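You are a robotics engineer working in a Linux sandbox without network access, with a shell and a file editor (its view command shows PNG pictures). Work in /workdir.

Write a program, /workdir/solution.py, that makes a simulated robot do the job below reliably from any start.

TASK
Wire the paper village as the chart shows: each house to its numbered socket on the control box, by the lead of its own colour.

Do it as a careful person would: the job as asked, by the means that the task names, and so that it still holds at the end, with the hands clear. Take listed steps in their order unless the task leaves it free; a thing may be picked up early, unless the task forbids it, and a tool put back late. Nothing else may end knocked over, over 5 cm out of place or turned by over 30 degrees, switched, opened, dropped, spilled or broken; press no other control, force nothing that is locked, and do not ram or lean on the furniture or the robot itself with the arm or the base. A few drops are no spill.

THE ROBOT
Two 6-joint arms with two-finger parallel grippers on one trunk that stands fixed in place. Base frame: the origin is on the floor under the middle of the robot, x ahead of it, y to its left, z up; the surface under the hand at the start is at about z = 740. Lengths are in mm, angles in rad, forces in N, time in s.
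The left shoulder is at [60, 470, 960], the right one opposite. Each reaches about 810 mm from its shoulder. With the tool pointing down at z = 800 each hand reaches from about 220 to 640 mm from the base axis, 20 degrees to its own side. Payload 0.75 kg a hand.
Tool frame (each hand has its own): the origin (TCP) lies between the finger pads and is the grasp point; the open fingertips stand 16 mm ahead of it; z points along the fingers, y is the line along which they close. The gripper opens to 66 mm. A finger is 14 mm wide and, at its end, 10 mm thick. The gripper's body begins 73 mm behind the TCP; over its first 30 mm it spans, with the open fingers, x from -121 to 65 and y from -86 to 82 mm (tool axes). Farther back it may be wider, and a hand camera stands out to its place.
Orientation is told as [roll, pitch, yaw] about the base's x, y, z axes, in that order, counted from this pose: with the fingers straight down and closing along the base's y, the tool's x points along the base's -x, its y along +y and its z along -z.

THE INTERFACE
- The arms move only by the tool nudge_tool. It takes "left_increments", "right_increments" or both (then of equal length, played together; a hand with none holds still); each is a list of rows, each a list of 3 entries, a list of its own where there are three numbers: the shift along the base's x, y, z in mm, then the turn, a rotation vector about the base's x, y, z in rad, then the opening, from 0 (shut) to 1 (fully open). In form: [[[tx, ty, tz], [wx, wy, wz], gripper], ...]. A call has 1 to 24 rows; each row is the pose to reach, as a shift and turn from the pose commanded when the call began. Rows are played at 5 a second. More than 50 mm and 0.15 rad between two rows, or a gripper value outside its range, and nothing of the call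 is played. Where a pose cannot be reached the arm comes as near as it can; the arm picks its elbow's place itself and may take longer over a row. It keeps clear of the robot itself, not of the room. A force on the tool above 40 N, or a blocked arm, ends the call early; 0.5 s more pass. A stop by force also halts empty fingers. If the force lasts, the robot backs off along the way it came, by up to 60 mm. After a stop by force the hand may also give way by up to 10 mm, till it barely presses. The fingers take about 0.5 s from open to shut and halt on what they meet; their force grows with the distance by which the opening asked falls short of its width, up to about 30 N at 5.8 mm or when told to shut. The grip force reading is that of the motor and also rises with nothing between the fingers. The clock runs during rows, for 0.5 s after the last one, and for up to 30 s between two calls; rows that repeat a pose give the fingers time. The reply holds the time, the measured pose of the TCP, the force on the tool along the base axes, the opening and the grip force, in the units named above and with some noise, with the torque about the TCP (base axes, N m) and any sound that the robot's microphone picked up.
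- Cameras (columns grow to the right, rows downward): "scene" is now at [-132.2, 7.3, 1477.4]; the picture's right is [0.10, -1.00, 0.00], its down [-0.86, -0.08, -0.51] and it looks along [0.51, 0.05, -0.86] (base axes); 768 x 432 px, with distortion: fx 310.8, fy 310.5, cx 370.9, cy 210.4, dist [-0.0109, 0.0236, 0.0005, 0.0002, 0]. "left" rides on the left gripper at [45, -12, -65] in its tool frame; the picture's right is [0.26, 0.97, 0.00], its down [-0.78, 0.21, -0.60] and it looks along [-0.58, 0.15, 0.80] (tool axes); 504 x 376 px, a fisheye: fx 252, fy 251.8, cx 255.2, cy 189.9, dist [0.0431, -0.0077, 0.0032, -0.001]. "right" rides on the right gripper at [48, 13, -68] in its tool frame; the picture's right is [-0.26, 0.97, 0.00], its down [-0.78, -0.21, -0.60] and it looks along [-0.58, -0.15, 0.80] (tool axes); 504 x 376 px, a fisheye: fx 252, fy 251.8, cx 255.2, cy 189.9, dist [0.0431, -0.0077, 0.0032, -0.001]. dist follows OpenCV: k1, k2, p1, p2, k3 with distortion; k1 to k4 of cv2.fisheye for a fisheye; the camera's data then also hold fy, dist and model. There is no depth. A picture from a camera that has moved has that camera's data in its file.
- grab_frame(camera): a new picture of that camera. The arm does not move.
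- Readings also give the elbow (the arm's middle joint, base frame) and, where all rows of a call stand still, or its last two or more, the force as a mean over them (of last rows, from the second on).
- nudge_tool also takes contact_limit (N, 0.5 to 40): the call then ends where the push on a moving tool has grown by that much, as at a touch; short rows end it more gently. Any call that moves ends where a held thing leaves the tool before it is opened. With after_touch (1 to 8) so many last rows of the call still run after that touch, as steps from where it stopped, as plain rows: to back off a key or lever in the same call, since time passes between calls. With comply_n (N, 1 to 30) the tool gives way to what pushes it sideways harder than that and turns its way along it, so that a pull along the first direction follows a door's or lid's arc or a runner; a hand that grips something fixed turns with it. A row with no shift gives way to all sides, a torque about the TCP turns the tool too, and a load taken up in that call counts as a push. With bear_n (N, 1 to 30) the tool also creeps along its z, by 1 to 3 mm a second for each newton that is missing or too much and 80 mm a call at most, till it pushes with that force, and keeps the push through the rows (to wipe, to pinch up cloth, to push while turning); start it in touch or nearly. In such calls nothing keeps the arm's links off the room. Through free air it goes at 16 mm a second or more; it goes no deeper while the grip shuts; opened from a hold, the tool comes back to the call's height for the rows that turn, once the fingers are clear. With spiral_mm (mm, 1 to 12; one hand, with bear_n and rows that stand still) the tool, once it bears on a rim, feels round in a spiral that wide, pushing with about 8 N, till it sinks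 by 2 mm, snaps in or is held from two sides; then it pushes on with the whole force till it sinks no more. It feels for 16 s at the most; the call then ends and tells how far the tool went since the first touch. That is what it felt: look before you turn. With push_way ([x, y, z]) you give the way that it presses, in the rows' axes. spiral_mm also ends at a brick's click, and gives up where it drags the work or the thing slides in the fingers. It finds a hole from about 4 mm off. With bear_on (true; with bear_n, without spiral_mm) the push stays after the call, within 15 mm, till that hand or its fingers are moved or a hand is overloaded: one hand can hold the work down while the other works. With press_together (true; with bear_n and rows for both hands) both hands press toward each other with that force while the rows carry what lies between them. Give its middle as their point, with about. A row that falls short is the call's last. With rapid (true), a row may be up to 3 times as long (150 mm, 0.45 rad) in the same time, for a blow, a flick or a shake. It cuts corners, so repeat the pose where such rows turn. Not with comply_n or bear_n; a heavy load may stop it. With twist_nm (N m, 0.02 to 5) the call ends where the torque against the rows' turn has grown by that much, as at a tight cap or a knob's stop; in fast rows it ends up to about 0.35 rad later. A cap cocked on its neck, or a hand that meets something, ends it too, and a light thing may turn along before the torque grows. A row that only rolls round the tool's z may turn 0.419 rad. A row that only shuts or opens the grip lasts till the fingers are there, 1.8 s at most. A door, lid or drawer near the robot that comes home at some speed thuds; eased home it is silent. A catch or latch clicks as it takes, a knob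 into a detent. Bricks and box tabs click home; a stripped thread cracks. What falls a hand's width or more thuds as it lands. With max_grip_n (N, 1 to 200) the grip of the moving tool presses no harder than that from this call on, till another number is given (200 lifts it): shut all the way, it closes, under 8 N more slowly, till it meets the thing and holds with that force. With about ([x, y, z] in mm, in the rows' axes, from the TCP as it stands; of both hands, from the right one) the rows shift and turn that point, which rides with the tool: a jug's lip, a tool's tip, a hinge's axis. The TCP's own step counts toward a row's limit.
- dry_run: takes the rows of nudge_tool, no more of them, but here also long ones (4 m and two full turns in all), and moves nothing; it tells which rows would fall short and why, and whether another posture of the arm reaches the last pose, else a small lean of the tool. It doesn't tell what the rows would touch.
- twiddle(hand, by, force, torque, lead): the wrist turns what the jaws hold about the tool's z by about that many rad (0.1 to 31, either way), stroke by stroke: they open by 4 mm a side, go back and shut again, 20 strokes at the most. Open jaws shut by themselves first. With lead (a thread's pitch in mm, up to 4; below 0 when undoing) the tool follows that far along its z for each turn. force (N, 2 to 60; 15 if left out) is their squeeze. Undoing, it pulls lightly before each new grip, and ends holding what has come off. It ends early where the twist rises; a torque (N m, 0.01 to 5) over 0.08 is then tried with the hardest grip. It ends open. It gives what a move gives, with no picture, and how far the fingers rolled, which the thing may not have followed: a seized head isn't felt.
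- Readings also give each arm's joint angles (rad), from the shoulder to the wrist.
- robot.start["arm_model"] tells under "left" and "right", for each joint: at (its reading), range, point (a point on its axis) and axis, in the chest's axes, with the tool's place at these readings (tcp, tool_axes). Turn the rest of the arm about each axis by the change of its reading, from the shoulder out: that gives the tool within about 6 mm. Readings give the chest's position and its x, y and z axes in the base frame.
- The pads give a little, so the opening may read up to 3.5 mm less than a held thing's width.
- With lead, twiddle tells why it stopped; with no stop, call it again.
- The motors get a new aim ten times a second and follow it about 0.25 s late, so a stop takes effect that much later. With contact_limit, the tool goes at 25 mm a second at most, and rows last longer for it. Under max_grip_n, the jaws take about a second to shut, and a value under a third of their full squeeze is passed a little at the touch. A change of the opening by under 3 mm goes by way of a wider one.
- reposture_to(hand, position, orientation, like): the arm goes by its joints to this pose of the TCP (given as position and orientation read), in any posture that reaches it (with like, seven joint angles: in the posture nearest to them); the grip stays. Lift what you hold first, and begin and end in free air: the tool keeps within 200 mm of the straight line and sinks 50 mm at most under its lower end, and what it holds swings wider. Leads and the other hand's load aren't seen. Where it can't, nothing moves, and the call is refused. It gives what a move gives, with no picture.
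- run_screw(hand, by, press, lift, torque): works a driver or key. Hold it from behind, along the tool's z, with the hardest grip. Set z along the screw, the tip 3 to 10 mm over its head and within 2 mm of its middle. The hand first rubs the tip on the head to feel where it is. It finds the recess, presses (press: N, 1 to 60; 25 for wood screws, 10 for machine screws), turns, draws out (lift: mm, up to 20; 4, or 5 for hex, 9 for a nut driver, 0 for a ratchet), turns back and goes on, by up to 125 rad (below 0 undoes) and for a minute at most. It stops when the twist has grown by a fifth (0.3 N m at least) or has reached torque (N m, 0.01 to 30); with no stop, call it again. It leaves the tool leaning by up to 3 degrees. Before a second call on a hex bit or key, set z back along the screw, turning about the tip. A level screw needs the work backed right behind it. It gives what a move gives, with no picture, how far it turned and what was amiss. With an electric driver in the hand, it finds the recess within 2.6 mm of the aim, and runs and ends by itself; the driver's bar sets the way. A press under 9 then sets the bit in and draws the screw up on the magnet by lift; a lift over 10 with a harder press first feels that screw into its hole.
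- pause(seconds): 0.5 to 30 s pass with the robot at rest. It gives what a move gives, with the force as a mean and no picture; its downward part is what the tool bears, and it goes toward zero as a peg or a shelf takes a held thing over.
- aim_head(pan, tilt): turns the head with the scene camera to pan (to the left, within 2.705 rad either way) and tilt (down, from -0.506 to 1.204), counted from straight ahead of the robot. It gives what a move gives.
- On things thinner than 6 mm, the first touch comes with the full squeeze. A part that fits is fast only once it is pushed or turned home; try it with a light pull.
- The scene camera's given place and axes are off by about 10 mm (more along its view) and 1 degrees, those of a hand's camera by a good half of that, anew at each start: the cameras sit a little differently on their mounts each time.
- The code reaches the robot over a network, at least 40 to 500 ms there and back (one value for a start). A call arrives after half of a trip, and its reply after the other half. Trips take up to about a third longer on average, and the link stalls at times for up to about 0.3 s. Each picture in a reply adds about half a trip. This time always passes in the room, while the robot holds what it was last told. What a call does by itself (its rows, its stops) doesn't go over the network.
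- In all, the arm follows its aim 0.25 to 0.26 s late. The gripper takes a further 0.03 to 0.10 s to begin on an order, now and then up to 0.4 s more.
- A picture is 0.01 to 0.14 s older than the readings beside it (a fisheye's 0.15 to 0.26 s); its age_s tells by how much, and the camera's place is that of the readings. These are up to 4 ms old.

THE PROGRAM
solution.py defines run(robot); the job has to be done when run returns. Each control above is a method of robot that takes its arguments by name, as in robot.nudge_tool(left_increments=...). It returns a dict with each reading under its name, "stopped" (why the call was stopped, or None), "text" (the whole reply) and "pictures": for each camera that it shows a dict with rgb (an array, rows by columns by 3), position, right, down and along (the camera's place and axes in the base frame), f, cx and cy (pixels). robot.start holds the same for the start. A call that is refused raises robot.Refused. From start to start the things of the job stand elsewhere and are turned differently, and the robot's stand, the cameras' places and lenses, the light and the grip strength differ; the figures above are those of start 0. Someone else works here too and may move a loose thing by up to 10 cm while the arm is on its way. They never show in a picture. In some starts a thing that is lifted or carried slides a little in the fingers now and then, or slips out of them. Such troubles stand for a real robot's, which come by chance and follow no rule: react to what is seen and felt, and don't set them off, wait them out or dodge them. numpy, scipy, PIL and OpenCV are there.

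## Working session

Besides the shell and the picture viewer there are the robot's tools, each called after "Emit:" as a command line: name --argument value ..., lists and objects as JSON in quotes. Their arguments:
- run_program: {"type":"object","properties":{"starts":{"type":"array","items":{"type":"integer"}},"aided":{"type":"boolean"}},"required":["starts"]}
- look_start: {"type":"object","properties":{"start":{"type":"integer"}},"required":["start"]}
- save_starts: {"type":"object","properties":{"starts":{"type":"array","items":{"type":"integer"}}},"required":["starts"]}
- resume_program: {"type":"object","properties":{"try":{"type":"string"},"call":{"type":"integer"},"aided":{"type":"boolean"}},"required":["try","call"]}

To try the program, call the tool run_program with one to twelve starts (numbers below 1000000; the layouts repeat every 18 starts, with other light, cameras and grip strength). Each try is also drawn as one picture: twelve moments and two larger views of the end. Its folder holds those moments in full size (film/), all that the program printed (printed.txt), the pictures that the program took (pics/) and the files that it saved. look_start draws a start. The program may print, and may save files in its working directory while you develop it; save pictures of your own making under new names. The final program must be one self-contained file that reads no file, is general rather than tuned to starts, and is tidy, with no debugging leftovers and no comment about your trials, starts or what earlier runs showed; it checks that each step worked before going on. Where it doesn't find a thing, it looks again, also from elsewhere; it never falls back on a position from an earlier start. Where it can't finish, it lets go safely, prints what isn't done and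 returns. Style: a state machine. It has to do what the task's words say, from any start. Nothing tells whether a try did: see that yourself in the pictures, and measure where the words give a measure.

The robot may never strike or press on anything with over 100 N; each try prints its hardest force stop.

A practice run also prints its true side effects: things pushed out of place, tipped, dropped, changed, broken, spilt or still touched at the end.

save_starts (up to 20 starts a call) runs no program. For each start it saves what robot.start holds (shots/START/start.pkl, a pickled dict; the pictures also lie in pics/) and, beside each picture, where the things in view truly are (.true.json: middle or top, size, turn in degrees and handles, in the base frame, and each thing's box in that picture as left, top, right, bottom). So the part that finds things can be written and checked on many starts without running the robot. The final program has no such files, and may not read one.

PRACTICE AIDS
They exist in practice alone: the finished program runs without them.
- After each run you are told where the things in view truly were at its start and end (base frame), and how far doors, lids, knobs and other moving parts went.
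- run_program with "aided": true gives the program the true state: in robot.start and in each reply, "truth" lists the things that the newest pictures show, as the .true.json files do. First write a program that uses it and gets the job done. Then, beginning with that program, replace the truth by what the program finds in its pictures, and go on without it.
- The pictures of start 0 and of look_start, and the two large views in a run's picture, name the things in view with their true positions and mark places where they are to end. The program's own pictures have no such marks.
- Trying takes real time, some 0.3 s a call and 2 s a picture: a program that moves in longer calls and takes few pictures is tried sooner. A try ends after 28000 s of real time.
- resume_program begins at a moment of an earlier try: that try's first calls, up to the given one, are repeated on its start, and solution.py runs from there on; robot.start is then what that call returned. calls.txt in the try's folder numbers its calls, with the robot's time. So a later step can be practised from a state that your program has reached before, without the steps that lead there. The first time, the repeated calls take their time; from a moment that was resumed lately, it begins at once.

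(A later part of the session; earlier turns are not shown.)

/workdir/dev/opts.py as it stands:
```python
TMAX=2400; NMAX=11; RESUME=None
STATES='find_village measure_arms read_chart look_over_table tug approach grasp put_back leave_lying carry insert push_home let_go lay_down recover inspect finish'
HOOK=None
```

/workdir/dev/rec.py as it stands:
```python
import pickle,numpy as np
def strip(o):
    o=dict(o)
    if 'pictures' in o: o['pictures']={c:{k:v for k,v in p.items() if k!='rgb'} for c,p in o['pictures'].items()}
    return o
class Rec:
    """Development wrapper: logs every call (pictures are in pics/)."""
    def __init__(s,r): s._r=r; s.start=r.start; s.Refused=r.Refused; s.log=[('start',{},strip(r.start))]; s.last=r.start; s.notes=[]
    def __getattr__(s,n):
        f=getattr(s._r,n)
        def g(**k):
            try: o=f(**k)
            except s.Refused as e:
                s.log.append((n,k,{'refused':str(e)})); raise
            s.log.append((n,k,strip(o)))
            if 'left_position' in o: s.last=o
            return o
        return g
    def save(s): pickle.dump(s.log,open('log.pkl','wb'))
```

```bash
cd /workdir/dev; cat parts/p1_base.py parts/p2_arm.py parts/p3_see.py parts/p4_cal.py
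```

```text
"""Wire the paper village: each house to the socket that the chart shows, by the lead of its own colour.

The hand cameras find the row of holes, and the arms' errors are fitted to it. The chart and the houses' colours tell
which lead goes where. Then plug after plug is found on the table, picked up, measured in the fingers, pushed home
and looked at in its seat. Lengths are in mm, angles in rad and forces in N.
"""
import re
from collections import Counter
from functools import cached_property
from itertools import combinations, product

import cv2
import numpy as np
from scipy import ndimage
from scipy.optimize import least_squares, linear_sum_assignment
from scipy.sparse.csgraph import dijkstra
from scipy.spatial.distance import cdist
from scipy.spatial.transform import Rotation

SIDES = ("left", "right")
AHEAD, LEFT, UP = np.eye(3)
FINGERS_DOWN = np.diag([-1.0, 1.0, -1.0])
JOINTS = [0, 1, 3, 4, 5, 6]
GRASP = np.array([0.0, 0.0, 11.0])


# ---------------------------------------------------------------- geometry

def unit(v):
    return v / np.linalg.norm(v, axis=-1, keepdims=True)


def turn(vector):
    return Rotation.from_rotvec(vector).as_matrix()


def turn_about(axis, angles):
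    angles, cross = np.asarray(angles)[..., None, None], np.cross(np.eye(3), axis)
    return np.eye(3) + np.sin(angles) * cross + (1 - np.cos(angles)) * (cross @ cross)


def apply(matrix, vector):
    return (matrix @ vector[..., None])[..., 0]


def transposed(matrix):
    return np.swapaxes(matrix, -1, -2)


def wrap(angle):
    return (angle + np.pi) % (2 * np.pi) - np.pi


def angle_about(axis, a, b):
    return np.arctan2(np.cross(a, b) @ axis, (a * b).sum(-1) - (a @ axis) * (b @ axis))


def heading(yaw):
    return np.stack([np.cos(yaw), np.sin(yaw), np.zeros_like(yaw)], -1)


def frame_of(pose):
    """TCP and tool axes of a pose.

    A pose is [x, y, z, yaw, lean, roll]: the point between the fingertips that a plug's axis runs through, the
    heading of that axis, the lean of the fingers toward the pin, and their roll about the axis.
    """
    pose = np.asarray(pose, float)
    axes = turn_about(UP, pose[..., 3]) @ turn_about(AHEAD, pose[..., 5]) @ turn_about(LEFT, -pose[..., 4])
    axes = axes @ FINGERS_DOWN
    return pose[..., :3] - axes @ GRASP, axes


def pose_of(tcp, axes):
    yaw, roll, pitch = Rotation.from_matrix(axes @ FINGERS_DOWN).as_euler("ZXY")
    return np.r_[tcp + axes @ GRASP, yaw, -pitch, roll]


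def shifted(pose, shift):
    return pose + np.r_[shift, 0.0, 0.0, 0.0]


class Chain:
    """Kinematics of one arm, for one posture or for many at once."""

    def __init__(self, model, chest):
        self.at = np.array(model["at"])[JOINTS]
        self.range = np.array(model["range"])[JOINTS]
        self.points = np.array(model["point"])[JOINTS] + chest
        self.axes = unit(np.array(model["axis"])[JOINTS])
        self.tcp = np.array(model["tcp"]) + chest
        self.tool = Rotation.from_matrix(np.array(model["tool_axes"]).T).as_matrix()

    def forward(self, joints):
        rotation, shift = np.eye(3), np.zeros(3)
        for j, (point, axis) in enumerate(zip(self.points, self.axes)):
            step = turn_about(axis, joints[..., j] - self.at[j])
            shift = shift + apply(rotation, point - step @ point)
            rotation = rotation @ step
        return rotation @ self.tcp + shift, rotation @ self.tool

    def inverse(self, tcp, tool):
        """Joint angles with the elbow up and the wrist unflipped, and the reach left over in mm."""
        axis = self.axes
        shoulder, elbow, wrist = self.points[[1, 2, 4]]
        upper, fore = elbow - shoulder, wrist - elbow
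        whole = tool @ self.tool.T
        goal = tcp + whole @ (wrist - self.tcp) - shoulder
        span, a, b = np.linalg.norm(goal, axis=-1), np.linalg.norm(upper), np.linalg.norm(fore)
        bend = angle_about(axis[2], upper, fore)
        d0 = angle_about(axis[0], upper + fore, goal)
        d2 = np.sign(bend) * np.arccos(np.clip((span**2 - a * a - b * b) / (2 * a * b), -1, 1)) - bend
        d1 = angle_about(axis[1], upper + turn_about(axis[2], d2) @ fore, apply(turn_about(axis[0], -d0), goal))
        rest = transposed(turn_about(axis[0], d0) @ turn_about(axis[1], d1) @ turn_about(axis[2], d2)) @ whole
        kink = angle_about(axis[4], axis[3], axis[5])
        d4 = np.sign(kink) * np.arccos(np.clip(rest @ axis[5] @ axis[3], -1, 1)) - kink
        d3 = angle_about(axis[3], turn_about(axis[4], d4) @ axis[5], rest @ axis[5])
        rest = transposed(turn_about(axis[3], d3) @ turn_about(axis[4], d4)) @ rest
        d5 = angle_about(axis[5], axis[4], rest @ axis[4])
        return wrap(self.at + np.stack([d0, d1, d2, d3, d4, d5], -1)), a + b - span


class Lens:
    """A fisheye camera's mapping between rays and pixels."""

    def __init__(self, picture):
        self.focal = np.array([picture["f"], picture["fy"]])
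        self.centre = np.array([picture["cx"], picture["cy"]])
        self.series = np.r_[picture["dist"][3::-1], 1.0]

    def pixels(self, rays):
        radius = np.hypot(rays[..., 0], rays[..., 1]) + 1e-9
        angle = np.arctan2(radius, rays[..., 2])
        scale = angle * np.polyval(self.series, np.minimum(angle, 1.3) ** 2) / radius
        return rays[..., :2] * scale[..., None] * self.focal + self.centre

    def rays(self, pixels):
        plane = (np.asarray(pixels, float) - self.centre) / self.focal
        angle = radius = np.linalg.norm(plane, axis=-1, keepdims=True) + 1e-9
        for _ in range(6):
            angle = radius / np.polyval(self.series, angle**2)
        return np.concatenate([plane / radius * np.sin(angle), np.cos(angle)], -1)


# ---------------------------------------------------------------- the arms

JOINT_PLAY = np.array([4.8, 12.5, 7.0, 2.0, 2.5, 4.5]) / 1000
JOINT_STIFFNESS = np.array([65.0, 300.0, 230.0, 55.0, 110.0, 15.0]) * 1000
SAG = 9.0
FULL_OPENING = 66.0


def picture_frame(picture):
    axes = np.array([picture["right"], picture["down"], picture["along"]], float).T
    return np.array(picture["position"], float), Rotation.from_matrix(axes).as_matrix()


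def route(poses, step):
    """Poses along straight lines through the given ones, a row apart."""
    path = []
    for a, b in zip(poses, poses[1:]):
        count = int(np.ceil(max(np.linalg.norm((b - a)[:3]) / step, np.abs(b - a)[3:].sum() / 0.11, 1)))
        path.extend(np.linspace(a, b, count + 1)[1:])


class Arm:
    """One arm: its readings, and the corrections that lead from them to the true hand and camera."""

    def __init__(self, side, start):
        self.side = side
        self.sign = 1.0 if side == "left" else -1.0
        self.chain = Chain(start["arm_model"][side], np.array(start["chest position"]))
        self.lens = Lens(start["pictures"][side])
        self.errors = np.zeros(12)
        self.fingers = None
        self.sightings = []
        self.white = np.ones(3)
        self.lag = np.zeros(6)
        self.windup = np.zeros(6)
        self.opening = FULL_OPENING
        self.read(start)
        tcp, tool = self.chain.forward(self.joints)
        place, axes = picture_frame(start["pictures"][side])
        self.mount_place, self.mount_axes = (place - tcp) @ tool, tool.T @ axes
        self.aim = self.pose()
        self.bearing = np.zeros(3)

    def forget_corrections(self):
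        self.errors = np.zeros(12)
        self.white = np.ones(3)
        self.aim = self.pose()

    def read(self, reply):
        tool = Rotation.from_euler("xyz", reply[self.side + "_orientation"]).as_matrix() @ FINGERS_DOWN
        self.joints = self.chain.inverse(np.array(reply[self.side + "_position"]), tool)[0]
        self.width = reply[self.side + "_gripper_width"]
        self.load = reply[self.side + "_wrist_force"][2]

    def joints_of_picture(self, picture):
        place, axes = picture_frame(picture)
        tool = axes @ self.mount_axes.T
        return self.chain.inverse(place - tool @ self.mount_place, tool)[0]

    def mount(self, errors):
        """The camera's place and axes in the tool frame. Errors are six joint offsets, a shift and a turn."""
        return self.mount_place + errors[6:9], turn(errors[9:12]) @ self.mount_axes

    def camera(self, joints, errors):
        tcp, tool = self.chain.forward(joints + errors[:6])
        place, axes = self.mount(errors)
        return tcp + tool @ place, tool @ axes

    def unwound(self, pose):
        """The pose with the heading that lies within the travel of the last joint."""
        joints = self.solve(pose)[0]
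        near = self.sign * (joints[5] - joints[0])
        return np.r_[pose[:3], near + wrap(pose[3] - near), pose[4:]]

    def frame(self):
        return self.chain.forward(self.joints + self.errors[:6])

    def pose(self):
        return self.unwound(pose_of(*self.frame()))

    def solve(self, poses):
        """Joint readings for true poses, and the reach left over."""
        joints, spare = self.chain.inverse(*frame_of(poses))
        return joints - self.errors[:6], spare

    def reaches(self, poses):
        joints, spare = self.solve(poses)
        within = (joints > self.chain.range[:, 0] + 0.06) & (joints < self.chain.range[:, 1] - 0.06)
        return within.all(-1) & (joints[..., 4] > 0.25) & (spare > 12)

    def origin(self):
        """The pose from which the next motion counts.

        It is the true one, less the part of the miss that is mere tremor, and the aim along the way that it bears.
        """
        pose = self.pose()
        miss = (self.aim - pose)[:3]
        tremor = np.clip(0.35 * miss, -1.5, 1.5)
        return shifted(pose, tremor + (miss - tremor) @ self.bearing * self.bearing)

    def note_stop(self):
        """A stop makes the measured pose the commanded one, from which the arm would sag."""
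        self.lag = self.solve(shifted(self.pose(), -SAG * UP))[0] - self.joints
        self.windup = np.zeros(6)
        self.aim = self.pose()

    def within_a_row(self, start, goal):
        """The joint angles as near to the goal as one row may lead from the start."""
        tcp, tool = self.chain.forward(np.array([start, goal]))
        turned = Rotation.from_matrix(tool[1] @ tool[0].T).magnitude()
        return start + (goal - start) / max(1, np.linalg.norm(tcp[1] - tcp[0]) / 48, turned / 0.145)

    def rows(self, path, bearing, forces):
        """Rows along the path. Each joint is led by its play, and by its give under the force along the bearing."""
        before = self.solve(self.origin())[0]
        commands = [before + self.lag + self.windup]
        for joints, force in zip(self.solve(path)[0], np.broadcast_to(forces, len(path))):
            levers = (self.chain.forward(joints + 1e-4 * np.eye(6))[0] - self.chain.forward(joints)[0]) / 1e-4
            self.windup = levers @ bearing * force / JOINT_STIFFNESS
            self.lag = np.clip(self.lag + 6 * (joints - before), -JOINT_PLAY, JOINT_PLAY)
            commands.append(self.within_a_row(commands[-1], joints + self.lag + self.windup))
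            before = joints
        self.aim, self.bearing = path[-1], bearing
        tcp, tool = self.chain.forward(np.array(commands))
        turns = Rotation.from_matrix(tool[1:] @ tool[0].T).as_rotvec()
        return [[(p - tcp[0]).tolist(), w.tolist(), self.opening / FULL_OPENING] for p, w in zip(tcp[1:], turns)]


# ---------------------------------------------------------------- the village, as built
# Its frame has its origin on the table under the middle socket, x into the front and y to the left.

HOLE_Y = np.array([270.0, 160.0, 72.0, 36.0, 0.0, -36.0, -72.0, -160.0, -270.0, -380.0])
MIDDLE_Y = HOLE_Y[[0, -1]].mean()
HOLE_Z = 34.0
HOLES = np.column_stack([np.zeros(10), HOLE_Y, np.full(10, HOLE_Z)])
HOUSES = [0, 1, 7, 8, 9]
SOCKETS = [2, 3, 4, 5, 6]
TABLE_Z = 740.0
TABLE_DEPTH = 272.0


def from_village(village, points):
    return village[:3] + points @ turn(village[3] * UP).T


def to_village(village, points):
    return (points - village[:3]) @ turn(village[3] * UP)


# ---------------------------------------------------------------- pictures

class View:
    """A picture of a hand camera, placed by the arm's present corrections."""

    def __init__(self, arm, picture):
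        self.arm = arm
        self.rgb = np.asarray(picture["rgb"], np.float32)
        self.joints = arm.joints_of_picture(picture)
        self.holes = {}
        self.update()

    @cached_property
    def spots(self):
        return dark_spots(self.rgb)

    @cached_property
    def tints(self):
        unclipped = np.clip((250 - self.rgb.max(2, keepdims=True)) / 30, 0, 1)
        return tints_of(self.rgb / self.arm.white**unclipped)

    def update(self):
        self.place, self.axes = self.arm.camera(self.joints, self.arm.errors)

    def note_holes(self):
        self.arm.sightings += [(self.joints, hole, pixel) for hole, pixel in self.holes.items()]

    def pixels(self, points):
        return self.arm.lens.pixels((points - self.place) @ self.axes)

    def shows(self, point):
        middle = np.array(self.rgb.shape[1::-1]) / 2
        offset = self.pixels(point) - middle
        return abs(offset[1]) < middle[1] - 10 and np.linalg.norm(offset) < middle[0] - 20

    def rays(self, pixels):
        return self.arm.lens.rays(pixels) @ self.axes.T

    def on_plane(self, pixels, point, normal):
        rays = self.rays(pixels)
        return self.place + rays * ((point - self.place) @ normal / (rays @ normal))[..., None]


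def disc(radius):
    return cv2.getStructuringElement(cv2.MORPH_ELLIPSE, (2 * radius + 1, 2 * radius + 1))


def dark_spots(rgb):
    """Column, row and long diameter of the round dark spots on a light, grey ground."""
    grey = rgb.mean(2)
    ground = cv2.morphologyEx(grey, cv2.MORPH_CLOSE, disc(12))
    darkness = 1 - grey / (ground + 1)
    labels, _ = ndimage.label((darkness > 0.4) & (ground > 70))
    spots = []
    for number, box in enumerate(ndimage.find_objects(labels), 1):
        top, left = box[0].start - 3, box[1].start - 3
        if min(top, left) < 0 or max(box[0].stop - top, box[1].stop - left) > 30:
            continue
        box = np.s_[top:box[0].stop + 3, left:box[1].stop + 3]
        inside = (labels[box] == number).astype(np.uint8)
        rows, columns = np.nonzero(inside)
        if len(rows) < 4:
            continue
        small, large = np.sqrt(np.linalg.eigvalsh(np.cov(columns, rows, bias=True)) + 1 / 12)
        rim = cv2.dilate(inside, disc(2)) > cv2.dilate(inside, disc(1))
        around = np.median(rgb[box][rim], axis=0)
        if (large < 2.6 * small and len(rows) > 0.88 * 4 * np.pi * small * large
                and around.min() > 0.6 * around.max() and np.percentile(darkness[box][rim], 85) < 0.36):
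            weight = np.clip(darkness[box] - 0.2, 0, 0.35) * cv2.dilate(inside, disc(1))
            row, column = ndimage.center_of_mass(weight)
            spots.append((left + column, top + row, 4 * large))
    return np.array(spots).reshape(-1, 3)


def match_row_of_holes(view):
    """Find the row of holes by its spacing alone. Returns {hole: pixel}, empty unless the match is sure."""
    rays = view.rays(view.spots[:, :2])
    spots = view.spots[rays[:, 2] < -0.15]
    rays = rays[rays[:, 2] < -0.15]
    points = view.on_plane(spots[:, :2], (TABLE_Z + HOLE_Z) * UP, UP)
    lines = set()
    for i, j in combinations(range(len(spots)), 2):
        along = points[j] - points[i]
        members = np.flatnonzero(np.abs(rays @ unit(np.cross(rays[i], rays[j]))) < 0.006)
        if abs(along[0]) < 0.7 * abs(along[1]) and 6 <= len(members) <= 14:
            lines.add(tuple(members[np.argsort(-points[members, 1])]))
    triples = np.array(list(combinations(range(10), 3)))
    best, best_score = {}, 5.0
    for line in map(np.array, lines):
        seen = (points[line] - points[line].mean(0)) @ unit(points[line[0]] - points[line[-1]])
        for three in map(list, combinations(range(len(line)), 3)):
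            model = HOLE_Y[triples]
            system = np.stack([model, np.ones_like(model), -model * seen[three]], -1)
            a, b, c = np.linalg.solve(system, np.broadcast_to(seen[three], model.shape)[..., None]).transpose(1, 0, 2)
            scale = (a - b * c) / (1 + c * HOLE_Y) ** 2
            gaps = np.abs(((a * HOLE_Y + b) / (1 + c * HOLE_Y))[..., None] - seen)
            fits = np.clip(1 - (gaps.min(2) / 5) ** 2, 0, 1) * (scale > 0.6) * (scale < 1.7)
            scores = fits.sum(1) - 500 * np.abs(c[:, 0])
            k = scores.argmax()
            if scores[k] > best_score:
                best_score = scores[k]
                best = {hole: spots[line[gaps[k, hole].argmin()], :2] for hole in np.flatnonzero(fits[k])}
    return best


# ---------------------------------------------------------------- calibration

ERROR_SPREAD = np.array([0.01, 0.008, 0.01, 0.03, 0.025, 0.04, 6.0, 4.0, 8.0, 0.007, 0.007, 0.007])
FINGER_EDGES = np.array([[[-19.5, 38.6, -31.0], [-3.0, 34.0, 14.0]],
                         [[0.3, 33.7, 17.0], [5.3, 33.7, 17.0]],
                         [[8.1, 37.6, 14.0], [15.0, 51.3, -19.0]]])


def sample(image, pixels):
    return ndimage.map_coordinates(image, [pixels[..., 1], pixels[..., 0]], order=1, mode="nearest")


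def grid(*axes):
    return np.stack(np.meshgrid(*axes, indexing="ij"), -1).reshape(-1, len(axes))


def find_fingers(arm, views):
    """The outline of the open fingers: its points in the tool frame, their pixels and the outline's normals."""
    grey = np.max([view.rgb.mean(2) for view in views if view.arm is arm], axis=0)
    edges = np.concatenate([FINGER_EDGES, FINGER_EDGES[:, ::-1] * [1, -1, 1]])
    points = np.linspace(edges[:, 0], edges[:, 1], 8, axis=1)

    def pixels(shift):
        return arm.lens.pixels((points - arm.mount_place - shift) @ arm.mount_axes)

    normals = unit(np.gradient(pixels(0), axis=1))[..., ::-1] * [1, -1]
    shifts = grid(*[np.arange(-28.0, 29.0, 2.0)] * 3)
    tried = pixels(shifts[:, None, None])
    coarse = np.log(ndimage.gaussian_filter(grey, 2) + 10)
    contrast = np.minimum(sample(coarse, tried + 4 * normals) - sample(coarse, tried - 4 * normals), 1.0)
    near = tried[contrast.mean((1, 2)).argmax()] + np.linspace(-6, 6, 61)[:, None, None, None] * normals
    fine = ndimage.gaussian_filter(grey, 0.7)
    inner, outer = sample(fine, near - normals), sample(fine, near + normals)
    best = ((outer - inner) / (outer + inner + 100) / (inner + 20)).argmax(0)
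    found = np.take_along_axis(near, best[None, ..., None], 0)[0]
    return points.reshape(-1, 3), found.reshape(-1, 2), normals.reshape(-1, 2)


def match_holes(view, village, gate):
    """Pair the dark spots with the holes that are expected within gate pixels of them."""
    holes = from_village(village, HOLES)
    expected = view.pixels(holes)
    size = 7 * view.arm.lens.focal[0] / np.linalg.norm(holes - view.place, axis=1)
    offsets = view.spots[:, :2] - expected[:, None]
    alike = (np.abs(np.log(view.spots[:, 2] / size[:, None])) < 0.4) & (np.linalg.norm(offsets, axis=2) < gate)
    best, best_score = {}, 0.0
    for shift in offsets[alike]:
        gaps = np.where(alike, np.linalg.norm(offsets - shift, axis=2), np.inf)
        fits = np.clip(1 - gaps.min(1) / (4 + 0.4 * gate), 0, 1)
        score = fits.sum() - np.linalg.norm(shift) / gate
        if score > best_score:
            best_score = score
            best = {hole: view.spots[gaps[hole].argmin(), :2] for hole in np.flatnonzero(fits)}
    return best


def adjust(arms, village):
    """Fit the village's place and the arms' errors to the holes and the fingers seen. Returns the village.

    The errors change with the posture, so each arm's newest picture counts the most.
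    """
    sightings = [[np.array(column) for column in zip(*arm.sightings)] for arm in arms]

    def misfit(values):
        parts = []
        for arm, errors, seen in zip(arms, values[3:].reshape(-1, 12), sightings):
            points, pixels, normals = arm.fingers
            place, axes = arm.mount(errors)
            parts.append(((arm.lens.pixels((points - place) @ axes) - pixels) * normals).sum(1) / 0.6)
            parts.append(errors / ERROR_SPREAD)
            if seen:
                joints, holes, pixels = seen
                place, axes = arm.camera(joints, errors)
                rays = apply(transposed(axes), from_village(np.insert(values[:3], 2, TABLE_Z), HOLES[holes]) - place)
                spread = np.where((joints == joints[-1]).all(1, keepdims=True), 0.15, 0.4)
                parts.append(((arm.lens.pixels(rays) - pixels) / spread).ravel())
        return np.concatenate(parts)

    values = np.concatenate([village[[0, 1, 3]]] + [arm.errors for arm in arms])
    scale = np.concatenate([[5, 5, 0.02]] + [ERROR_SPREAD] * len(arms))
    values = least_squares(misfit, values, loss="soft_l1", f_scale=2.0, x_scale=scale, ftol=1e-4).x
    for arm, errors in zip(arms, values[3:].reshape(-1, 12)):
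        arm.errors = errors
    return np.insert(values[:3], 2, TABLE_Z)


def calibrate(arms, views, village):
    """Match the holes in these pictures ever more tightly, and fit everything to them. Returns the village."""
    for arm in arms:
        arm.fingers = find_fingers(arm, views)
    for gate in (None, 40, 20, 8):
        for arm in arms:
            arm.sightings = []
        for view in views:
            if gate:
                view.holes = match_holes(view, village, gate)
            view.note_holes()
        village = adjust(arms, village)
        for view in views:
            view.update()
    return village
```

```bash
cd /workdir/dev; cat parts/p8_job.py
```

```text
# ---------------------------------------------------------------- the job

MOST_ROUNDS = 70
MOST_HINDRANCES = 20
ROW_LIMIT = 24
SEAT_GAP = 4.0
DOUBTFUL_GAP = {hole: 1.6 if hole in HOUSES else 1.1 for hole in HOUSES + SOCKETS}
FARTHEST_PERCH = 460.0
FREE = np.zeros(3)
AIMS = ((0, 1), (0, 2.5), (1.5, 2), (-1.5, 2), (0, 4), (0, -1))
PUSH_PROFILE = np.array([0.3, 0.5, 0.7, 0.9, 1.0, 1.0, 1.0, 0.7, 0.4, 0.1])
LOOKOUTS = ((-130, 220, 1030, -15, -11, 0), (-60, 260, 980, 10, -15, 0), (-130, 260, 1000, 15, -32, 0),
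            (-100, 140, 940, 0, -8, 0))


def degrees_pose(x, y, z, yaw, lean, roll):
    return np.r_[x, y, z, np.radians([yaw, lean, roll])]


class Hindered(Exception):
    """A motion was stopped, or there is no way for it."""


class Wiring:
    """The state machine. Each state is a method that returns the next state, or None at the end."""

    def __init__(self, robot):
        self.robot = robot
        self.arms = [Arm(side, robot.start) for side in SIDES]
        self.views = []
        self.village = None
        self.wanted = {}
        self.seated = set()
        self.heard = set()
        self.inspected = False
        self.counts = Counter()
        self.bad_places = {colour: np.zeros((0, 3)) for colour in COLOURS}
        self.table = self.step = self.hold = None

    def run(self):
        state = self.find_village
        while state:
            try:
                state = state()
            except (Hindered, self.robot.Refused) as trouble:
                print("hindered:", trouble)
                self.counts["hindrances"] += 1
                state = self.recover if self.counts["hindrances"] < MOST_HINDRANCES + 5 else self.report

    # ------------------------------------------------------------ moving and looking

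    @property
    def room(self):
        return Room(self.village, self.seated)

    def send(self, rows):
        reply = self.robot.nudge_tool(**{arm.side + "_increments": rows[arm] for arm in rows})
        self.heard.update(re.findall(r"snap|pop", " ".join(re.findall(r"heard:.*", reply["text"]))))
        for arm in self.arms:
            arm.read(reply)
        if reply["stopped"]:
            for arm in rows:
                arm.note_stop()
            raise Hindered(reply["stopped"])

    def move(self, corners, pace=35, bearing=FREE):
        """Move these arms together, each through its corners, by at most pace mm a row."""
        if not corners:
            return
        paths = {arm: route([arm.origin(), *map(arm.unwound, poses)], pace) for arm, poses in corners.items()}
        rows = np.arange(max(map(len, paths.values())) + 1)
        for part in np.array_split(rows, -(-len(rows) // ROW_LIMIT)):
            self.send({arm: arm.rows(path[np.minimum(part, len(path) - 1)], bearing, 0.0)
                       for arm, path in paths.items()})

    def travel(self, goals, pace=35):
        ways = {arm: self.room.way(arm, goal) for arm, goal in goals.items()
                if np.abs((arm.pose() - arm.unwound(goal)) * [1, 1, 1, 100, 100, 100]).max() > 8}
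        if any(way is None for way in ways.values()):
            raise Hindered("no free way")
        self.move(ways, pace)

    def settle(self, arm, pose, tolerance):
        for _ in range(3):
            if np.abs(arm.pose() - pose)[:3].max() < tolerance:
                break
            self.move({arm: [pose]}, 15)

    def set_fingers(self, arm, opening):
        arm.opening = opening
        self.send({arm: [[[0, 0, 0], [0, 0, 0], opening / FULL_OPENING]] * 2})

    def look(self, arm):
        return View(arm, self.robot.grab_frame(camera=arm.side)["pictures"][arm.side])

    def look_and_adjust(self, arm):
        view = self.look(arm)
        view.holes = match_holes(view, self.village, 12)
        view.note_holes()
        if view.holes:
            self.village = adjust(self.arms, self.village)
            view.update()
        return view

    def look_for_plugs(self, arm, colour):
        view = self.look_and_adjust(arm)
        table = Table(self.village, self.seated, [colour])
        table.add(view)
        return table.plugs(colour)

    def beside(self, x, y, z, yaw, lean, roll):
        """For both arms, poses mirrored about the middle of the row of houses; x and y count from there."""
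        poses = {}
        for arm in self.arms:
            for further in range(0, 200, 15):
                place = [x, MIDDLE_Y + arm.sign * (y + further), z - TABLE_Z]
                poses[arm] = degrees_pose(*from_village(self.village, np.array(place)),
                                          arm.sign * yaw, lean, arm.sign * roll)
                if arm.reaches(poses[arm]):
                    break
        return poses

    def make_room(self, arm, places):
        """Park the other arm clear of the places where this one is going to work."""
        for other, perch in self.beside(*LOOKOUTS[0]).items():
            if other is not arm:
                outward = max(other.sign * perch[1], *(other.sign * place[1] + 260 for place in places))
                perch[1] = other.sign * min(outward, FARTHEST_PERCH)
                self.travel({other: perch})

    def holding(self):
        return not isinstance(self.step, Tug) and self.step.arm.opening == 0 and 8 < self.step.arm.width < 14.5

    def shun(self, place):
        self.bad_places[self.step.colour] = np.vstack([self.bad_places[self.step.colour], place])

    def setback(self, what):
        print(f"{self.step.colour} lead: {what}")
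        self.counts[self.step.colour] += 1

    # ------------------------------------------------------------ states: getting to know the scene

    def find_village(self):
        again = self.counts["surveys"]
        self.counts["surveys"] += 1
        if again > 2:
            return self.finish
        for arm in self.arms:
            arm.forget_corrections()
        self.views = [View(arm, self.robot.start["pictures"][arm.side]) for arm in self.arms]
        for x, y, z, lean in ((400, 0, 990, 55), (360, 0, 900, 40), (330, -70, 920, 35), (330, 70, 920, 35)):
            self.move({arm: [degrees_pose(x, y + arm.sign * (130 + 30 * again) - 30, z, 0, lean - 8 * again, 0)]
                       for arm in self.arms})
            for arm in self.arms:
                view = self.look(arm)
                view.holes = match_row_of_holes(view)
                self.views.append(view)
            if z < 950 and all(any(view.holes for view in self.views if view.arm is arm) for arm in self.arms):
                break
        best = max(self.views, key=lambda view: len(view.holes))
        if not best.holes:
            return self.find_village
        places = best.on_plane(np.array(list(best.holes.values())), (TABLE_Z + HOLE_Z) * UP, UP)
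        guess = np.r_[(places - HOLES[list(best.holes)]).mean(0), 0.0]
        self.village = calibrate(self.arms, self.views, guess)
        return self.measure_arms

    def measure_arms(self):
        for place in ((-110, 260, 850, -25, 22, 8), (-110, 190, 830, 40, 25, -15), (-110, 250, 815, 70, 12, -20),
                      (-130, 270, 900, 0, 5, 10)):
            self.travel(self.beside(*place))
            self.views += [self.look(arm) for arm in self.arms]
        self.village = calibrate(self.arms, self.views, self.village)
        for arm in self.arms:
            if len(arm.sightings) < 10:
                return self.find_village
            arm.white = white_of([view for view in self.views if view.arm is arm], self.village)
        return self.read_chart

    def read_chart(self):
        for place in (None, (-90, 130, 1010, 0, 60, 0), (-60, 240, 1040, -15, 50, 0), (-130, 170, 960, 15, 55, 0)):
            if place:
                self.travel(self.beside(*place))
                self.views += [self.look_and_adjust(arm) for arm in self.arms]
            houses = house_colours(self.views, self.village)
            readings = Counter(tuple(row) for row in (chart_colours(view, self.village) for view in self.views) if row)
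            if houses and readings:
                sockets = readings.most_common(1)[0][0]
                self.wanted = dict(zip(HOUSES + SOCKETS, houses + list(sockets)))
                print("houses:", *houses, "- sockets 1 to 5:", *sockets)
                self.views = []
                return self.look_over_table
        return self.find_village

    # ------------------------------------------------------------ states: what to do next

    def holes_of(self, colour, seated):
        return [hole for hole in self.wanted if self.wanted[hole] == colour and (hole in self.seated) == seated]

    def look_over_table(self):
        self.step = None
        self.counts["rounds"] += 1
        if "pop" in self.heard or len(self.seated) == len(HOLES):
            return self.inspect
        if self.counts["rounds"] > MOST_ROUNDS:
            return self.finish
        loose = Counter(colour for hole, colour in self.wanted.items() if hole not in self.seated)
        begun = {colour for colour in loose if loose[colour] == 1}
        self.table = Table(self.village, self.seated, begun if begun and not self.counts["searches"] else loose)
        for place in LOOKOUTS:
            self.travel(self.beside(*place))
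            for arm in self.arms:
                self.table.add(self.look(arm))
            found = {colour: self.table.plugs(colour)[:loose[colour]] for colour in self.table.colours}
            picks = {plug: self.picks_of(plug, plugs) for plugs in found.values() for plug in plugs}
            if sum(plug.likeness > 0.54 and bool(picks[plug]) for plug in picks) == sum(map(loose.get, found)):
                break
        for colour, plugs in found.items():
            found[colour] = [plug for plug in plugs if picks[plug] or plug.likeness > 0.5]
        if any(not found[colour] for colour in begun) and not self.inspected:
            return self.inspect
        self.step = self.choose_step(found, picks)
        if self.step:
            self.inspected = False
            return self.approach if isinstance(self.step, Pick) else self.tug
        self.counts["searches"] += 1
        return self.inspect if self.counts["searches"] < 5 else self.finish

    def choose_step(self, found, picks):
        """Free the plugs that can't be picked up, then take the leads in turn from the village outward."""
        steps = []
        for colour, plugs in found.items():
            stuck = [plug.centre for plug in plugs if not picks[plug]]
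            anchors = from_village(self.village, HOLES[self.holes_of(colour, True)])
            unseen = 2 - len(anchors) - len(plugs)
            rank = 4 * self.counts[colour] + 15 * unseen - 60 * len(anchors) - 20 * bool(stuck)
            steps += [(rank + min(self.village[0] - plug.centre[0] for plug in plugs) / 6 + pick.cost / 3, pick)
                      for plug in plugs for pick in picks[plug]]
            if not plugs and self.inspected:
                stuck, rank = self.table.far_end(colour, anchors), rank + 100
            if stuck:
                cable = self.table.cable(colour)
                tugs = [Tug(self.room, arm, self.table, colour, cable, np.array(stuck), anchors,
                            self.bad_places[colour]) for arm in self.arms]
                steps += [(rank + 10 * self.counts[colour, "tugs"] - 5 + min(tug.cost, 200) / 10, tug)
                          for tug in tugs if np.isfinite(tug.cost)]
        return min(steps, key=lambda entry: entry[0])[1] if steps else None

    def picks_of(self, plug, plugs):
        """The possible picks of this plug; their cost includes the ways of the whole lead and the crowding."""
        tries = (np.linalg.norm(self.bad_places[plug.colour] - plug.centre, axis=1) < 25).sum()
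        holes = self.holes_of(plug.colour, False)
        places = dict(zip(holes, from_village(self.village, HOLES[holes])))
        picks = []
        for arm, hole in product(self.arms, holes if tries < 2 else []):
            pick = Pick(self.room, arm, plug, hole, 1.5)
            pick.cost += np.linalg.norm(plug.centre - places[hole]) / 15
            pick.cost += 2.5 * max(0, 7 - room_for_fingers(self.table, plug.colour, plug.centre, plug.yaw))
            for other, other_hole in product(set(plugs) - {plug}, set(holes) - {hole}):
                pick.cost += np.linalg.norm(other.centre - places[other_hole]) / 15
                pick.cost += max(0, np.linalg.norm(other.centre - places[hole]) - LEAD_LENGTH) / 5
            if np.isfinite(pick.cost):
                picks.append(pick)
        return picks

    # ------------------------------------------------------------ states: one plug

    def touch_down(self):
        """From above the step's place, set the fingertips lightly on the table and shut them."""
        step, arm = self.step, self.step.arm
        self.move({arm: [step.pose(25), step.pose(11)]}, 15)
        self.settle(arm, step.pose(11), 3.0)
        for above in (-2.5, -5.5, -8.5):
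            self.move({arm: [step.pose(above)]}, 6, -UP)
            if arm.load > 5.5:
                break
        if arm.load > 15:
            self.send({arm: arm.rows([arm.origin()] * 2, -UP, 10 - arm.load)})
        self.set_fingers(arm, 0)

    def tug(self):
        step, arm = self.step, self.step.arm
        self.counts[step.colour, "tugs"] += 1
        self.shun(step.point)
        self.make_room(arm, [step.point, step.target])
        arm.opening = PICK_OPENING
        self.travel({arm: step.pose(HOVER)})
        view = self.look_and_adjust(arm)
        self.table.add(view)
        points, yaws, doubts = self.table.cable(step.colour, [view])
        yaws = np.full_like(yaws, step.yaw)
        misses = np.linalg.norm(points - step.point, axis=1) + 4 * doubts
        near = (misses < 22) & can_pick(self.room, arm, points, yaws, step.stance)
        if near.any():
            step.point = points[near][(misses + crowding(self.table, step.colour, points, yaws))[near].argmin()]
        self.touch_down()
        if arm.width > 0.5:
            self.move({arm: step.path()}, 20)
        else:
            self.setback("cable not gripped")
        self.set_fingers(arm, PICK_OPENING)
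        return self.look_over_table

    def approach(self):
        arm, colour, hole = self.step.arm, self.step.colour, self.step.hole
        self.make_room(arm, [self.step.plug.centre, from_village(self.village, HOLES[hole])])
        arm.opening = PICK_OPENING
        for _ in range(3):
            expected = self.step.plug
            self.travel({arm: self.step.pose(HOVER)})
            plugs = self.look_for_plugs(arm, colour)
            plug = min(plugs, key=lambda plug: expected.off_sight(plug.centre), default=None)
            if plug is None or np.linalg.norm(plug.centre - expected.centre) > 130:
                break
            plug.meet(expected)
            self.step = Pick(self.room, arm, plug, hole)
            if np.isinf(self.step.cost):
                break
            if np.linalg.norm(plug.centre - expected.centre) < 20 and abs(wrap(plug.yaw - expected.yaw)) < 0.3:
                return self.grasp
        self.setback("no plug where it can be picked up")
        self.shun(expected.centre)
        return self.look_over_table

    def grasp(self):
        step, arm = self.step, self.step.arm
        self.touch_down()
        if not self.holding():
            self.setback("plug not gripped")
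            return self.leave_lying
        self.move({arm: [step.pose(HOVER)]}, 15)
        self.hold = Hold(step.stance[0])
        self.hold.measure(self.look(arm), step.colour)
        if self.hold.tangled and self.counts[step.colour, "tangles"] < 3:
            return self.put_back
        if not self.hold.is_sound():
            self.setback("plug lies badly in the fingers")
        return self.carry if self.can_seat() else self.lay_down

    def put_back(self):
        """Set a plug down that has brought up another lead; it has to be drawn clear of that first."""
        self.setback("another lead came up with the plug")
        self.counts[self.step.colour, "tangles"] += 1
        self.shun(self.step.plug.centre)
        self.move({self.step.arm: [self.step.pose(3)]}, 10, -UP)
        return self.leave_lying

    def leave_lying(self):
        self.shun(self.step.plug.centre)
        self.set_fingers(self.step.arm, PICK_OPENING)
        self.move({self.step.arm: [self.step.pose(HOVER)]}, 15)
        return self.look_over_table

    def seating_roll(self):
        return roll_for(self.room, self.step.arm, self.step.hole, self.hold.centre, self.hold.lean)

    def can_seat(self):
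        return self.holding() and self.hold.is_sound() and self.seating_roll() is not None

    def at_hole(self, gap, aside=0.0, above=0.0):
        return plug_pose(self.village, self.step.hole, self.hold.centre, self.hold.lean, self.seating_roll(),
                         [-gap, aside, above])

    def gap(self):
        """By how many mm the held plug is short of its seat."""
        return (self.at_hole(0) - self.step.arm.pose())[:3] @ heading(self.village[3])

    def press(self, gaps, forces, aside, above):
        """Bring the held plug to these gaps, a row for each, bearing toward the hole with these forces."""
        arm, seat = self.step.arm, self.at_hole(0, aside, above)
        path = np.array([shifted(seat, -gap * heading(self.village[3])) for gap in gaps])
        try:
            self.send({arm: arm.rows(path, heading(self.village[3]), forces)})
        except Hindered as stop:
            print("push ended early:", stop)

    def push(self, aside=0.0, above=0.0):
        """Push the held plug home if its pin has found the hole. Returns whether it snapped in."""
        self.heard.discard("snap")
        for force, inside in ((12, PIN - 0.5), (20, PIN - 2.5)):
            if self.holding() and self.gap() < inside and "snap" not in self.heard:
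                self.press([5, 3, 1, 0, 0, 0, 0, 0, 0, 0], force * PUSH_PROFILE, aside, above)
        return "snap" in self.heard

    def carry(self):
        self.travel({self.step.arm: self.at_hole(PIN + 24, above=20)}, 25)
        return self.insert

    def insert(self):
        step, arm = self.step, self.step.arm
        for aside, above in AIMS:
            self.move({arm: [self.at_hole(PIN + 16, above=-3)]}, 12)
            self.hold.measure(self.look_and_adjust(arm), step.colour)
            if not self.can_seat():
                break
            for gap in (PIN + 9, PIN + 3):
                self.move({arm: [self.at_hole(gap, aside, above)]}, 8)
            self.press([11, 9.5, 8, 6.5, 6.5, 6.5], [0, 0, 1.5, 3, 3, 3], aside, above)
            if self.push(aside, above) or self.gap() < 1.5 or not self.holding():
                return self.let_go
            self.move({arm: [self.at_hole(PIN + 22)]}, 8)
        self.setback("plug didn't go in")
        return self.lay_down

    def push_home(self):
        """Grip a plug that stands out from its seat, and push it in."""
        step, arm = self.step, self.step.arm
        self.counts[step.hole, "pushes"] += 1
        self.hold = Hold(step.lean)
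        goal = self.at_hole(step.gap)
        over = shifted(goal, -HOVER * frame_of(goal)[1][:, 2])
        self.make_room(arm, [goal])
        arm.opening = PICK_OPENING
        self.travel({arm: over})
        self.settle(arm, over, 3.0)
        self.move({arm: [goal]}, 10)
        self.settle(arm, goal, 2.0)
        self.set_fingers(arm, 0)
        if self.push() or self.gap() < 4 or not self.holding():
            return self.let_go
        self.move({arm: [self.at_hole(PIN + 22)]}, 8)
        return self.insert

    def let_go(self):
        step, arm = self.step, self.step.arm
        self.set_fingers(arm, 20)
        self.move({arm: [shifted(arm.pose(), -35 * arm.frame()[1][:, 2])]}, 12)
        gap = gap_of([self.look(arm)], self.village, step.hole, step.colour)
        if gap is None or gap > SEAT_GAP:
            self.setback("plug not seen in its seat")
            return self.inspect
        self.seated.add(step.hole)
        return self.look_over_table

    def lay_down(self):
        """Lay the held plug on a free place from which it is easy to pick up for its hole."""
        step, arm, room = self.step, self.step.arm, self.room
        if not self.holding():
            self.setback("plug lost")
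            self.set_fingers(arm, PICK_OPENING)
            return self.inspect
        spots = grid(self.village[0] - np.arange(70, TABLE_DEPTH - 55, 12), self.village[1] + np.arange(-440, 340, 25),
                     [LYING_Z], np.radians([-70, -35, 0, 35, 70]))
        centres, yaws = spots[:, :3], spots[:, 3]
        here = arm.pose()
        costs = np.linalg.norm(centres - here[:3], axis=1) / 50 + np.abs(wrap(yaws - here[3]))
        costs += 1.5 * np.maximum(14 - room_for_fingers(self.table, step.colour, centres, yaws), 0)
        costs += 4 * (np.linalg.norm(centres[:, None] - self.bad_places[step.colour], axis=2) < 40).sum(1)
        for anchor in from_village(self.village, HOLES[self.holes_of(step.colour, True)]):
            costs += np.maximum(np.linalg.norm(centres - anchor, axis=1) - 400, 0)
        usual, stance = np.radians([25, 0]), np.array([np.clip(here[4], 0.1, 0.7), 0.0])
        takers = [can_pick(room, other, centres, yaws + turned, usual, 5.0) for other in self.arms
                  if usual_roll(room, other, step.hole, usual[0]) is not None for turned in (-0.25, 0.25)]
        costs += 100 * ~np.reshape(takers, (-1, 2, len(costs))).all(1).any(0)
        costs += 1000 * ~can_pick(room, arm, centres, yaws, stance)
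        centre, yaw = centres[costs.argmin()], yaws[costs.argmin()]
        if isinstance(step, Pick):
            self.shun(step.plug.centre)
        self.travel({arm: pick_pose(centre - 20 * heading(yaw), yaw, stance, HOVER)}, 25)
        self.move({arm: [pick_pose(centre, yaw, stance, 2)]}, 10, -UP)
        self.set_fingers(arm, PICK_OPENING)
        self.move({arm: [pick_pose(centre, yaw, stance, HOVER)]}, 15)
        return self.look_over_table

    # ------------------------------------------------------------ states: troubles and the end

    def recover(self):
        """After a stop: back off, lay down what is held, and see what still holds."""
        step = self.step
        if step:
            self.counts[step.colour] += 1
            if self.holding() and self.counts["hindrances"] % 3:
                pose = step.arm.pose()
                self.move({step.arm: [shifted(pose, 10 * UP - 25 * heading(pose[3]))]}, 8)
                return self.lay_down
            self.set_fingers(step.arm, PICK_OPENING)
        self.move({arm: [shifted(arm.pose(), -35 * arm.frame()[1][:, 2])] for arm in self.arms
                   if arm.pose()[2] < TABLE_Z + 200}, 12)
        if self.counts["hindrances"] > MOST_HINDRANCES:
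            return self.finish
        return self.inspect if self.wanted else self.find_village

    def inspect(self):
        """See anew which plugs are seated, and whether one has to be pushed home."""
        self.step = None
        self.heard.clear()
        self.inspected = True
        views = []
        for place in ((-30, 290, 930, 0, 0, 0), (-30, 130, 930, 0, 0, 0), (-90, 220, 890, 0, 15, 0)):
            self.travel(self.beside(*place))
            views += [self.look(arm) for arm in self.arms]
        gaps = {hole: gap_of(views, self.village, hole, colour) for hole, colour in self.wanted.items()}
        gaps = {hole: gap for hole, gap in gaps.items() if gap is not None}
        self.seated = {hole for hole in gaps if gaps[hole] <= SEAT_GAP}
        for hole in sorted(gaps, key=gaps.get, reverse=True):
            pushes = self.counts[hole, "pushes"]
            if gaps[hole] > DOUBTFUL_GAP[hole] + 0.6 * pushes and pushes < 5:
                room = Room(self.village, self.seated - {hole})
                nudges = [Nudge(room, arm, self.wanted[hole], hole, gaps[hole]) for arm in self.arms]
                self.step = min(nudges, key=lambda nudge: nudge.cost - nudge.arm.sign * HOLE_Y[hole] / 1e4)
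                if np.isfinite(self.step.cost):
                    self.seated.discard(hole)
                    return self.push_home
        return self.finish if len(self.seated) == len(HOLES) else self.look_over_table

    def finish(self):
        self.step = None
        if self.wanted:
            self.travel(self.beside(*LOOKOUTS[0]))
        return self.report

    def report(self):
        if not self.wanted:
            print("not done: couldn't make out the village and its chart; nothing is wired")
        elif len(self.seated) == len(HOLES):
            print("done: every house is wired to its socket")
        for hole in sorted(set(self.wanted) - self.seated):
            place = "its house" if hole in HOUSES else f"socket {SOCKETS.index(hole) + 1}"
            print(f"not done: the {self.wanted[hole]} lead isn't plugged into {place}")
        return None


def run(robot):
    Wiring(robot).run()
```

```bash
cd /workdir/dev; cat trace.py | head -80; ls ../runs/033_start1015; grep -n -i "force" ../runs/033_start1015/printed.txt ../runs/033_start86/printed.txt ../runs/033_start1076/printed.txt | head
```

```text
# ---- development trace (not part of the final program)
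import sys,time,pickle,traceback; sys.path.insert(0,'/workdir/dev')
from rec import Rec
np.set_printoptions(suppress=True,precision=1,linewidth=200)
exec(open('/workdir/dev/opts.py').read())
class Enough(Exception): pass
def run(robot):
    r=Rec(robot)
    if RESUME:
        import glob
        run_='/workdir/runs/'+RESUME[0]; L=pickle.load(open(run_+'/log.pkl','rb')); S=pickle.load(open(run_+'/snaps.pkl','rb')); now=r.start; r.start=L[0][2]; r.log[0]=('start',{},L[0][2])
    job=Wiring(r)
    if RESUME:
        F=dict(zip([i for i,l in enumerate(L) if l[0]=='grab_frame'],[f for f in sorted(glob.glob(run_+'/pics/*.png')) if '/000_' not in f]))
        A={a.side:a for a in job.arms}; sn=[s for s in S if s[1]=='read_chart'][0]; V=[]
        for a,e in zip(job.arms,sn[3]): a.errors=e
        for i in F:
            if i<=sn[0]:
                side=L[i][1]['camera']; p=dict(L[i][2]['pictures'][side]); p['rgb']=cv2.imread(F[i])[:,:,::-1]; V.append(View(A[side],p)); V[-1].holes=match_holes(V[-1],sn[2],8)
        job.village=calibrate(job.arms,V,sn[2]); last=[l[2] for l in L[:RESUME[1]+1] if 'left_position' in l[2]][-1]
        for a,w in zip(job.arms,sn[4]): a.white=w; a.read(last); a.aim=a.pose(); a.opening=24.
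        job.wanted=dict(zip(HOUSES+SOCKETS,'red yellow blue green pink yellow green pink red blue'.split())); job.find_village=lambda: job.inspect; r.last=last
    pass; f=open('trace.txt','w'); snaps=[]
    D=np.array([1,1,1,57.3,57.3,57.3])
    def T(*a): print('%d t%.0f'%(len(r.log)-1,r.last['time']),*a,file=f,flush=True)
    g=globals(); oprint=print
    def truth(c):
        tr=r.log[-1][2].get('truth',[]); return ' '.join('(%d,%d,%d|%d)'%(*t['centre'],t.get('tilt')) for t in tr if t['name']==c+' plug')
    def state(n):
        o=getattr(job,n)
        def w():
            s=job.step
            if r.last['time']>TMAX or (n=='look_over_table' and len(job.seated)>=NMAX): raise Enough()
            d=''
            if isinstance(s,Pick) and n in('approach','grasp'): d='%s %s hole %d %s yaw %.0f L%.2f stance %s cost %.1f'%(s.arm.side,s.colour,s.hole,s.plug.centre,np.degrees(s.plug.yaw),s.plug.likeness,np.degrees(s.stance),s.cost)
            if n=='push_home': d='%s %s hole %d gap %.1f'%(s.arm.side,s.colour,s.hole,s.gap); oprint(len(r.log)-1,'push_home',d)
            if n=='tug': d='%s %s %s yaw %.0f -> %s stance %s cost %.1f'%(s.arm.side,s.colour,s.point,np.degrees(s.yaw),s.target[:2],np.degrees(s.stance),s.cost)
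            T('==',n,d,'cpu %.0f'%time.process_time())
            snaps.append((len(r.log)-1,n,None if job.village is None else job.village.copy(),[a.errors.copy() for a in job.arms],[a.white for a in job.arms],set(job.seated)))
            if n=='read_chart': T(job.village*[1,1,1,57.3],[(len(a.sightings),a.errors*np.r_[[57.3]*6,1,1,1,[57.3]*3]) for a in job.arms])
            if n in('approach','tug'): T('   plugs',' '.join('%s(%d,%d,%d|%d %.2f)'%(p.colour[0],*p.centre[:2],p.centre[2]-746,np.degrees(p.yaw),p.likeness) for c in COLOURS for p in job.table.plugs(c)))
            return o()
        setattr(job,n,w)
    for n in [n for n in STATES.split() if hasattr(job,n)]: state(n)
    osend=job.send
    def send(rows):
        try: osend(rows)
        finally:
          o=r.last
          for a,p in rows.items():
            e=a.pose()-a.aim; e[3:]=wrap(e[3:])
            T('  ',a.side[0],len(p),a.aim*D,'e',e*D,'F',np.array(o.get(a.side+'_mean force',o[a.side+'_wrist_force'])),'w',a.width,*[l for l in o['text'].split('\n') if not l.startswith(('left_','right_','chest','head ','time','left j','right j','stops so'))])
    job.send=send
    op=job.press
    def press(gaps,forces,*a): op(gaps,forces,*a); T('   press',max(forces),'gap %.1f'%job.gap(),a)
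    job.press=press
    oh=Hold.measure
    def hi(s,v,c): oh(s,v,c); T('   hold',s.offsets*[1,1,1,57.3],'lean %.0f L%.2f'%(np.degrees(s.lean),s.likeness),'holes',list(map(int,v.holes)),truth(c))
    Hold.measure=hi
    os_=gap_of
    def so(v,vil,h,c):
        x=os_(v,vil,h,c)
        if job.step: T('   seat',h,c,'gap',x,truth(c))
        elif x is not None: T('   ins',h,c,'gap',x)
        return x
    g['gap_of']=so
    def pr(*a,**k):
        if 'file' in k: return oprint(*a,**k)
        if a[0]!='houses:' or ' '.join(a[1:6]+a[7:])!='red yellow blue green pink yellow green pink red blue': oprint(len(r.log)-1,*[str(x)[:70] for x in a])
        T('!!',*a)
    g['print']=pr
    if HOOK: exec(open('/workdir/dev/'+HOOK).read(),g); g['hook'](job,r,T)
    try: job.run()
    except Enough: print('cut',sorted(job.seated))
    except Exception: print(traceback.format_exc()[-900:])
    finally: r.save(); pickle.dump(snaps,open('snaps.pkl','wb')); print('rounds',job.counts['rounds'],'t',r.last['time'],'cpu %.0f'%time.process_time())
calls.txt
film
film.png
log.pkl
pics
printed.txt
snaps.pkl
solution.py
trace.txt
../runs/033_start1015/printed.txt:2:283 hindered: stopped in row 1 (left hand): the force on the tool passed its limit a
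../runs/033_start86/printed.txt:5:201 hindered: stopped in row 1 (right hand): the force on the tool passed its limit 
../runs/033_start1076/printed.txt:3:205 push ended early: stopped in row 1 (left hand): the force on the tool passed its limit a
```

```bash
cd /workdir/dev; for r in 1015:283 86:201 1076:205; do s=${r%%:*}; c=${r##*:}; echo "=== $s $c"; grep -n "^$c\b" -B5 -A3 ../runs/033_start$s/calls.txt | cut -c1-260; done
```

```text
=== 1015 283
278-278 609.0 s nudge_tool
279-279 612.1 s nudge_tool
280-280 612.4 s grab_frame
281-281 614.6 s nudge_tool
282-282 616.1 s nudge_tool
283:283 617.1 s nudge_tool
284-284 618.9 s nudge_tool
285-285 623.7 s nudge_tool
286-286 625.6 s nudge_tool
=== 86 201
196-196 422.9 s nudge_tool
197-197 426.0 s nudge_tool
198-198 426.1 s grab_frame
199-199 428.1 s nudge_tool
200-200 429.5 s nudge_tool
201:201 430.3 s nudge_tool
202-202 431.5 s nudge_tool
203-203 432.9 s nudge_tool
204-204 438.8 s nudge_tool
=== 1076 205
200-200 427.3 s nudge_tool
201-201 428.6 s nudge_tool
202-202 428.6 s grab_frame
203-203 430.6 s nudge_tool
204-204 431.6 s nudge_tool
205:205 432.2 s nudge_tool
206-206 433.8 s nudge_tool
207-207 434.8 s nudge_tool
208-208 434.9 s grab_frame
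```

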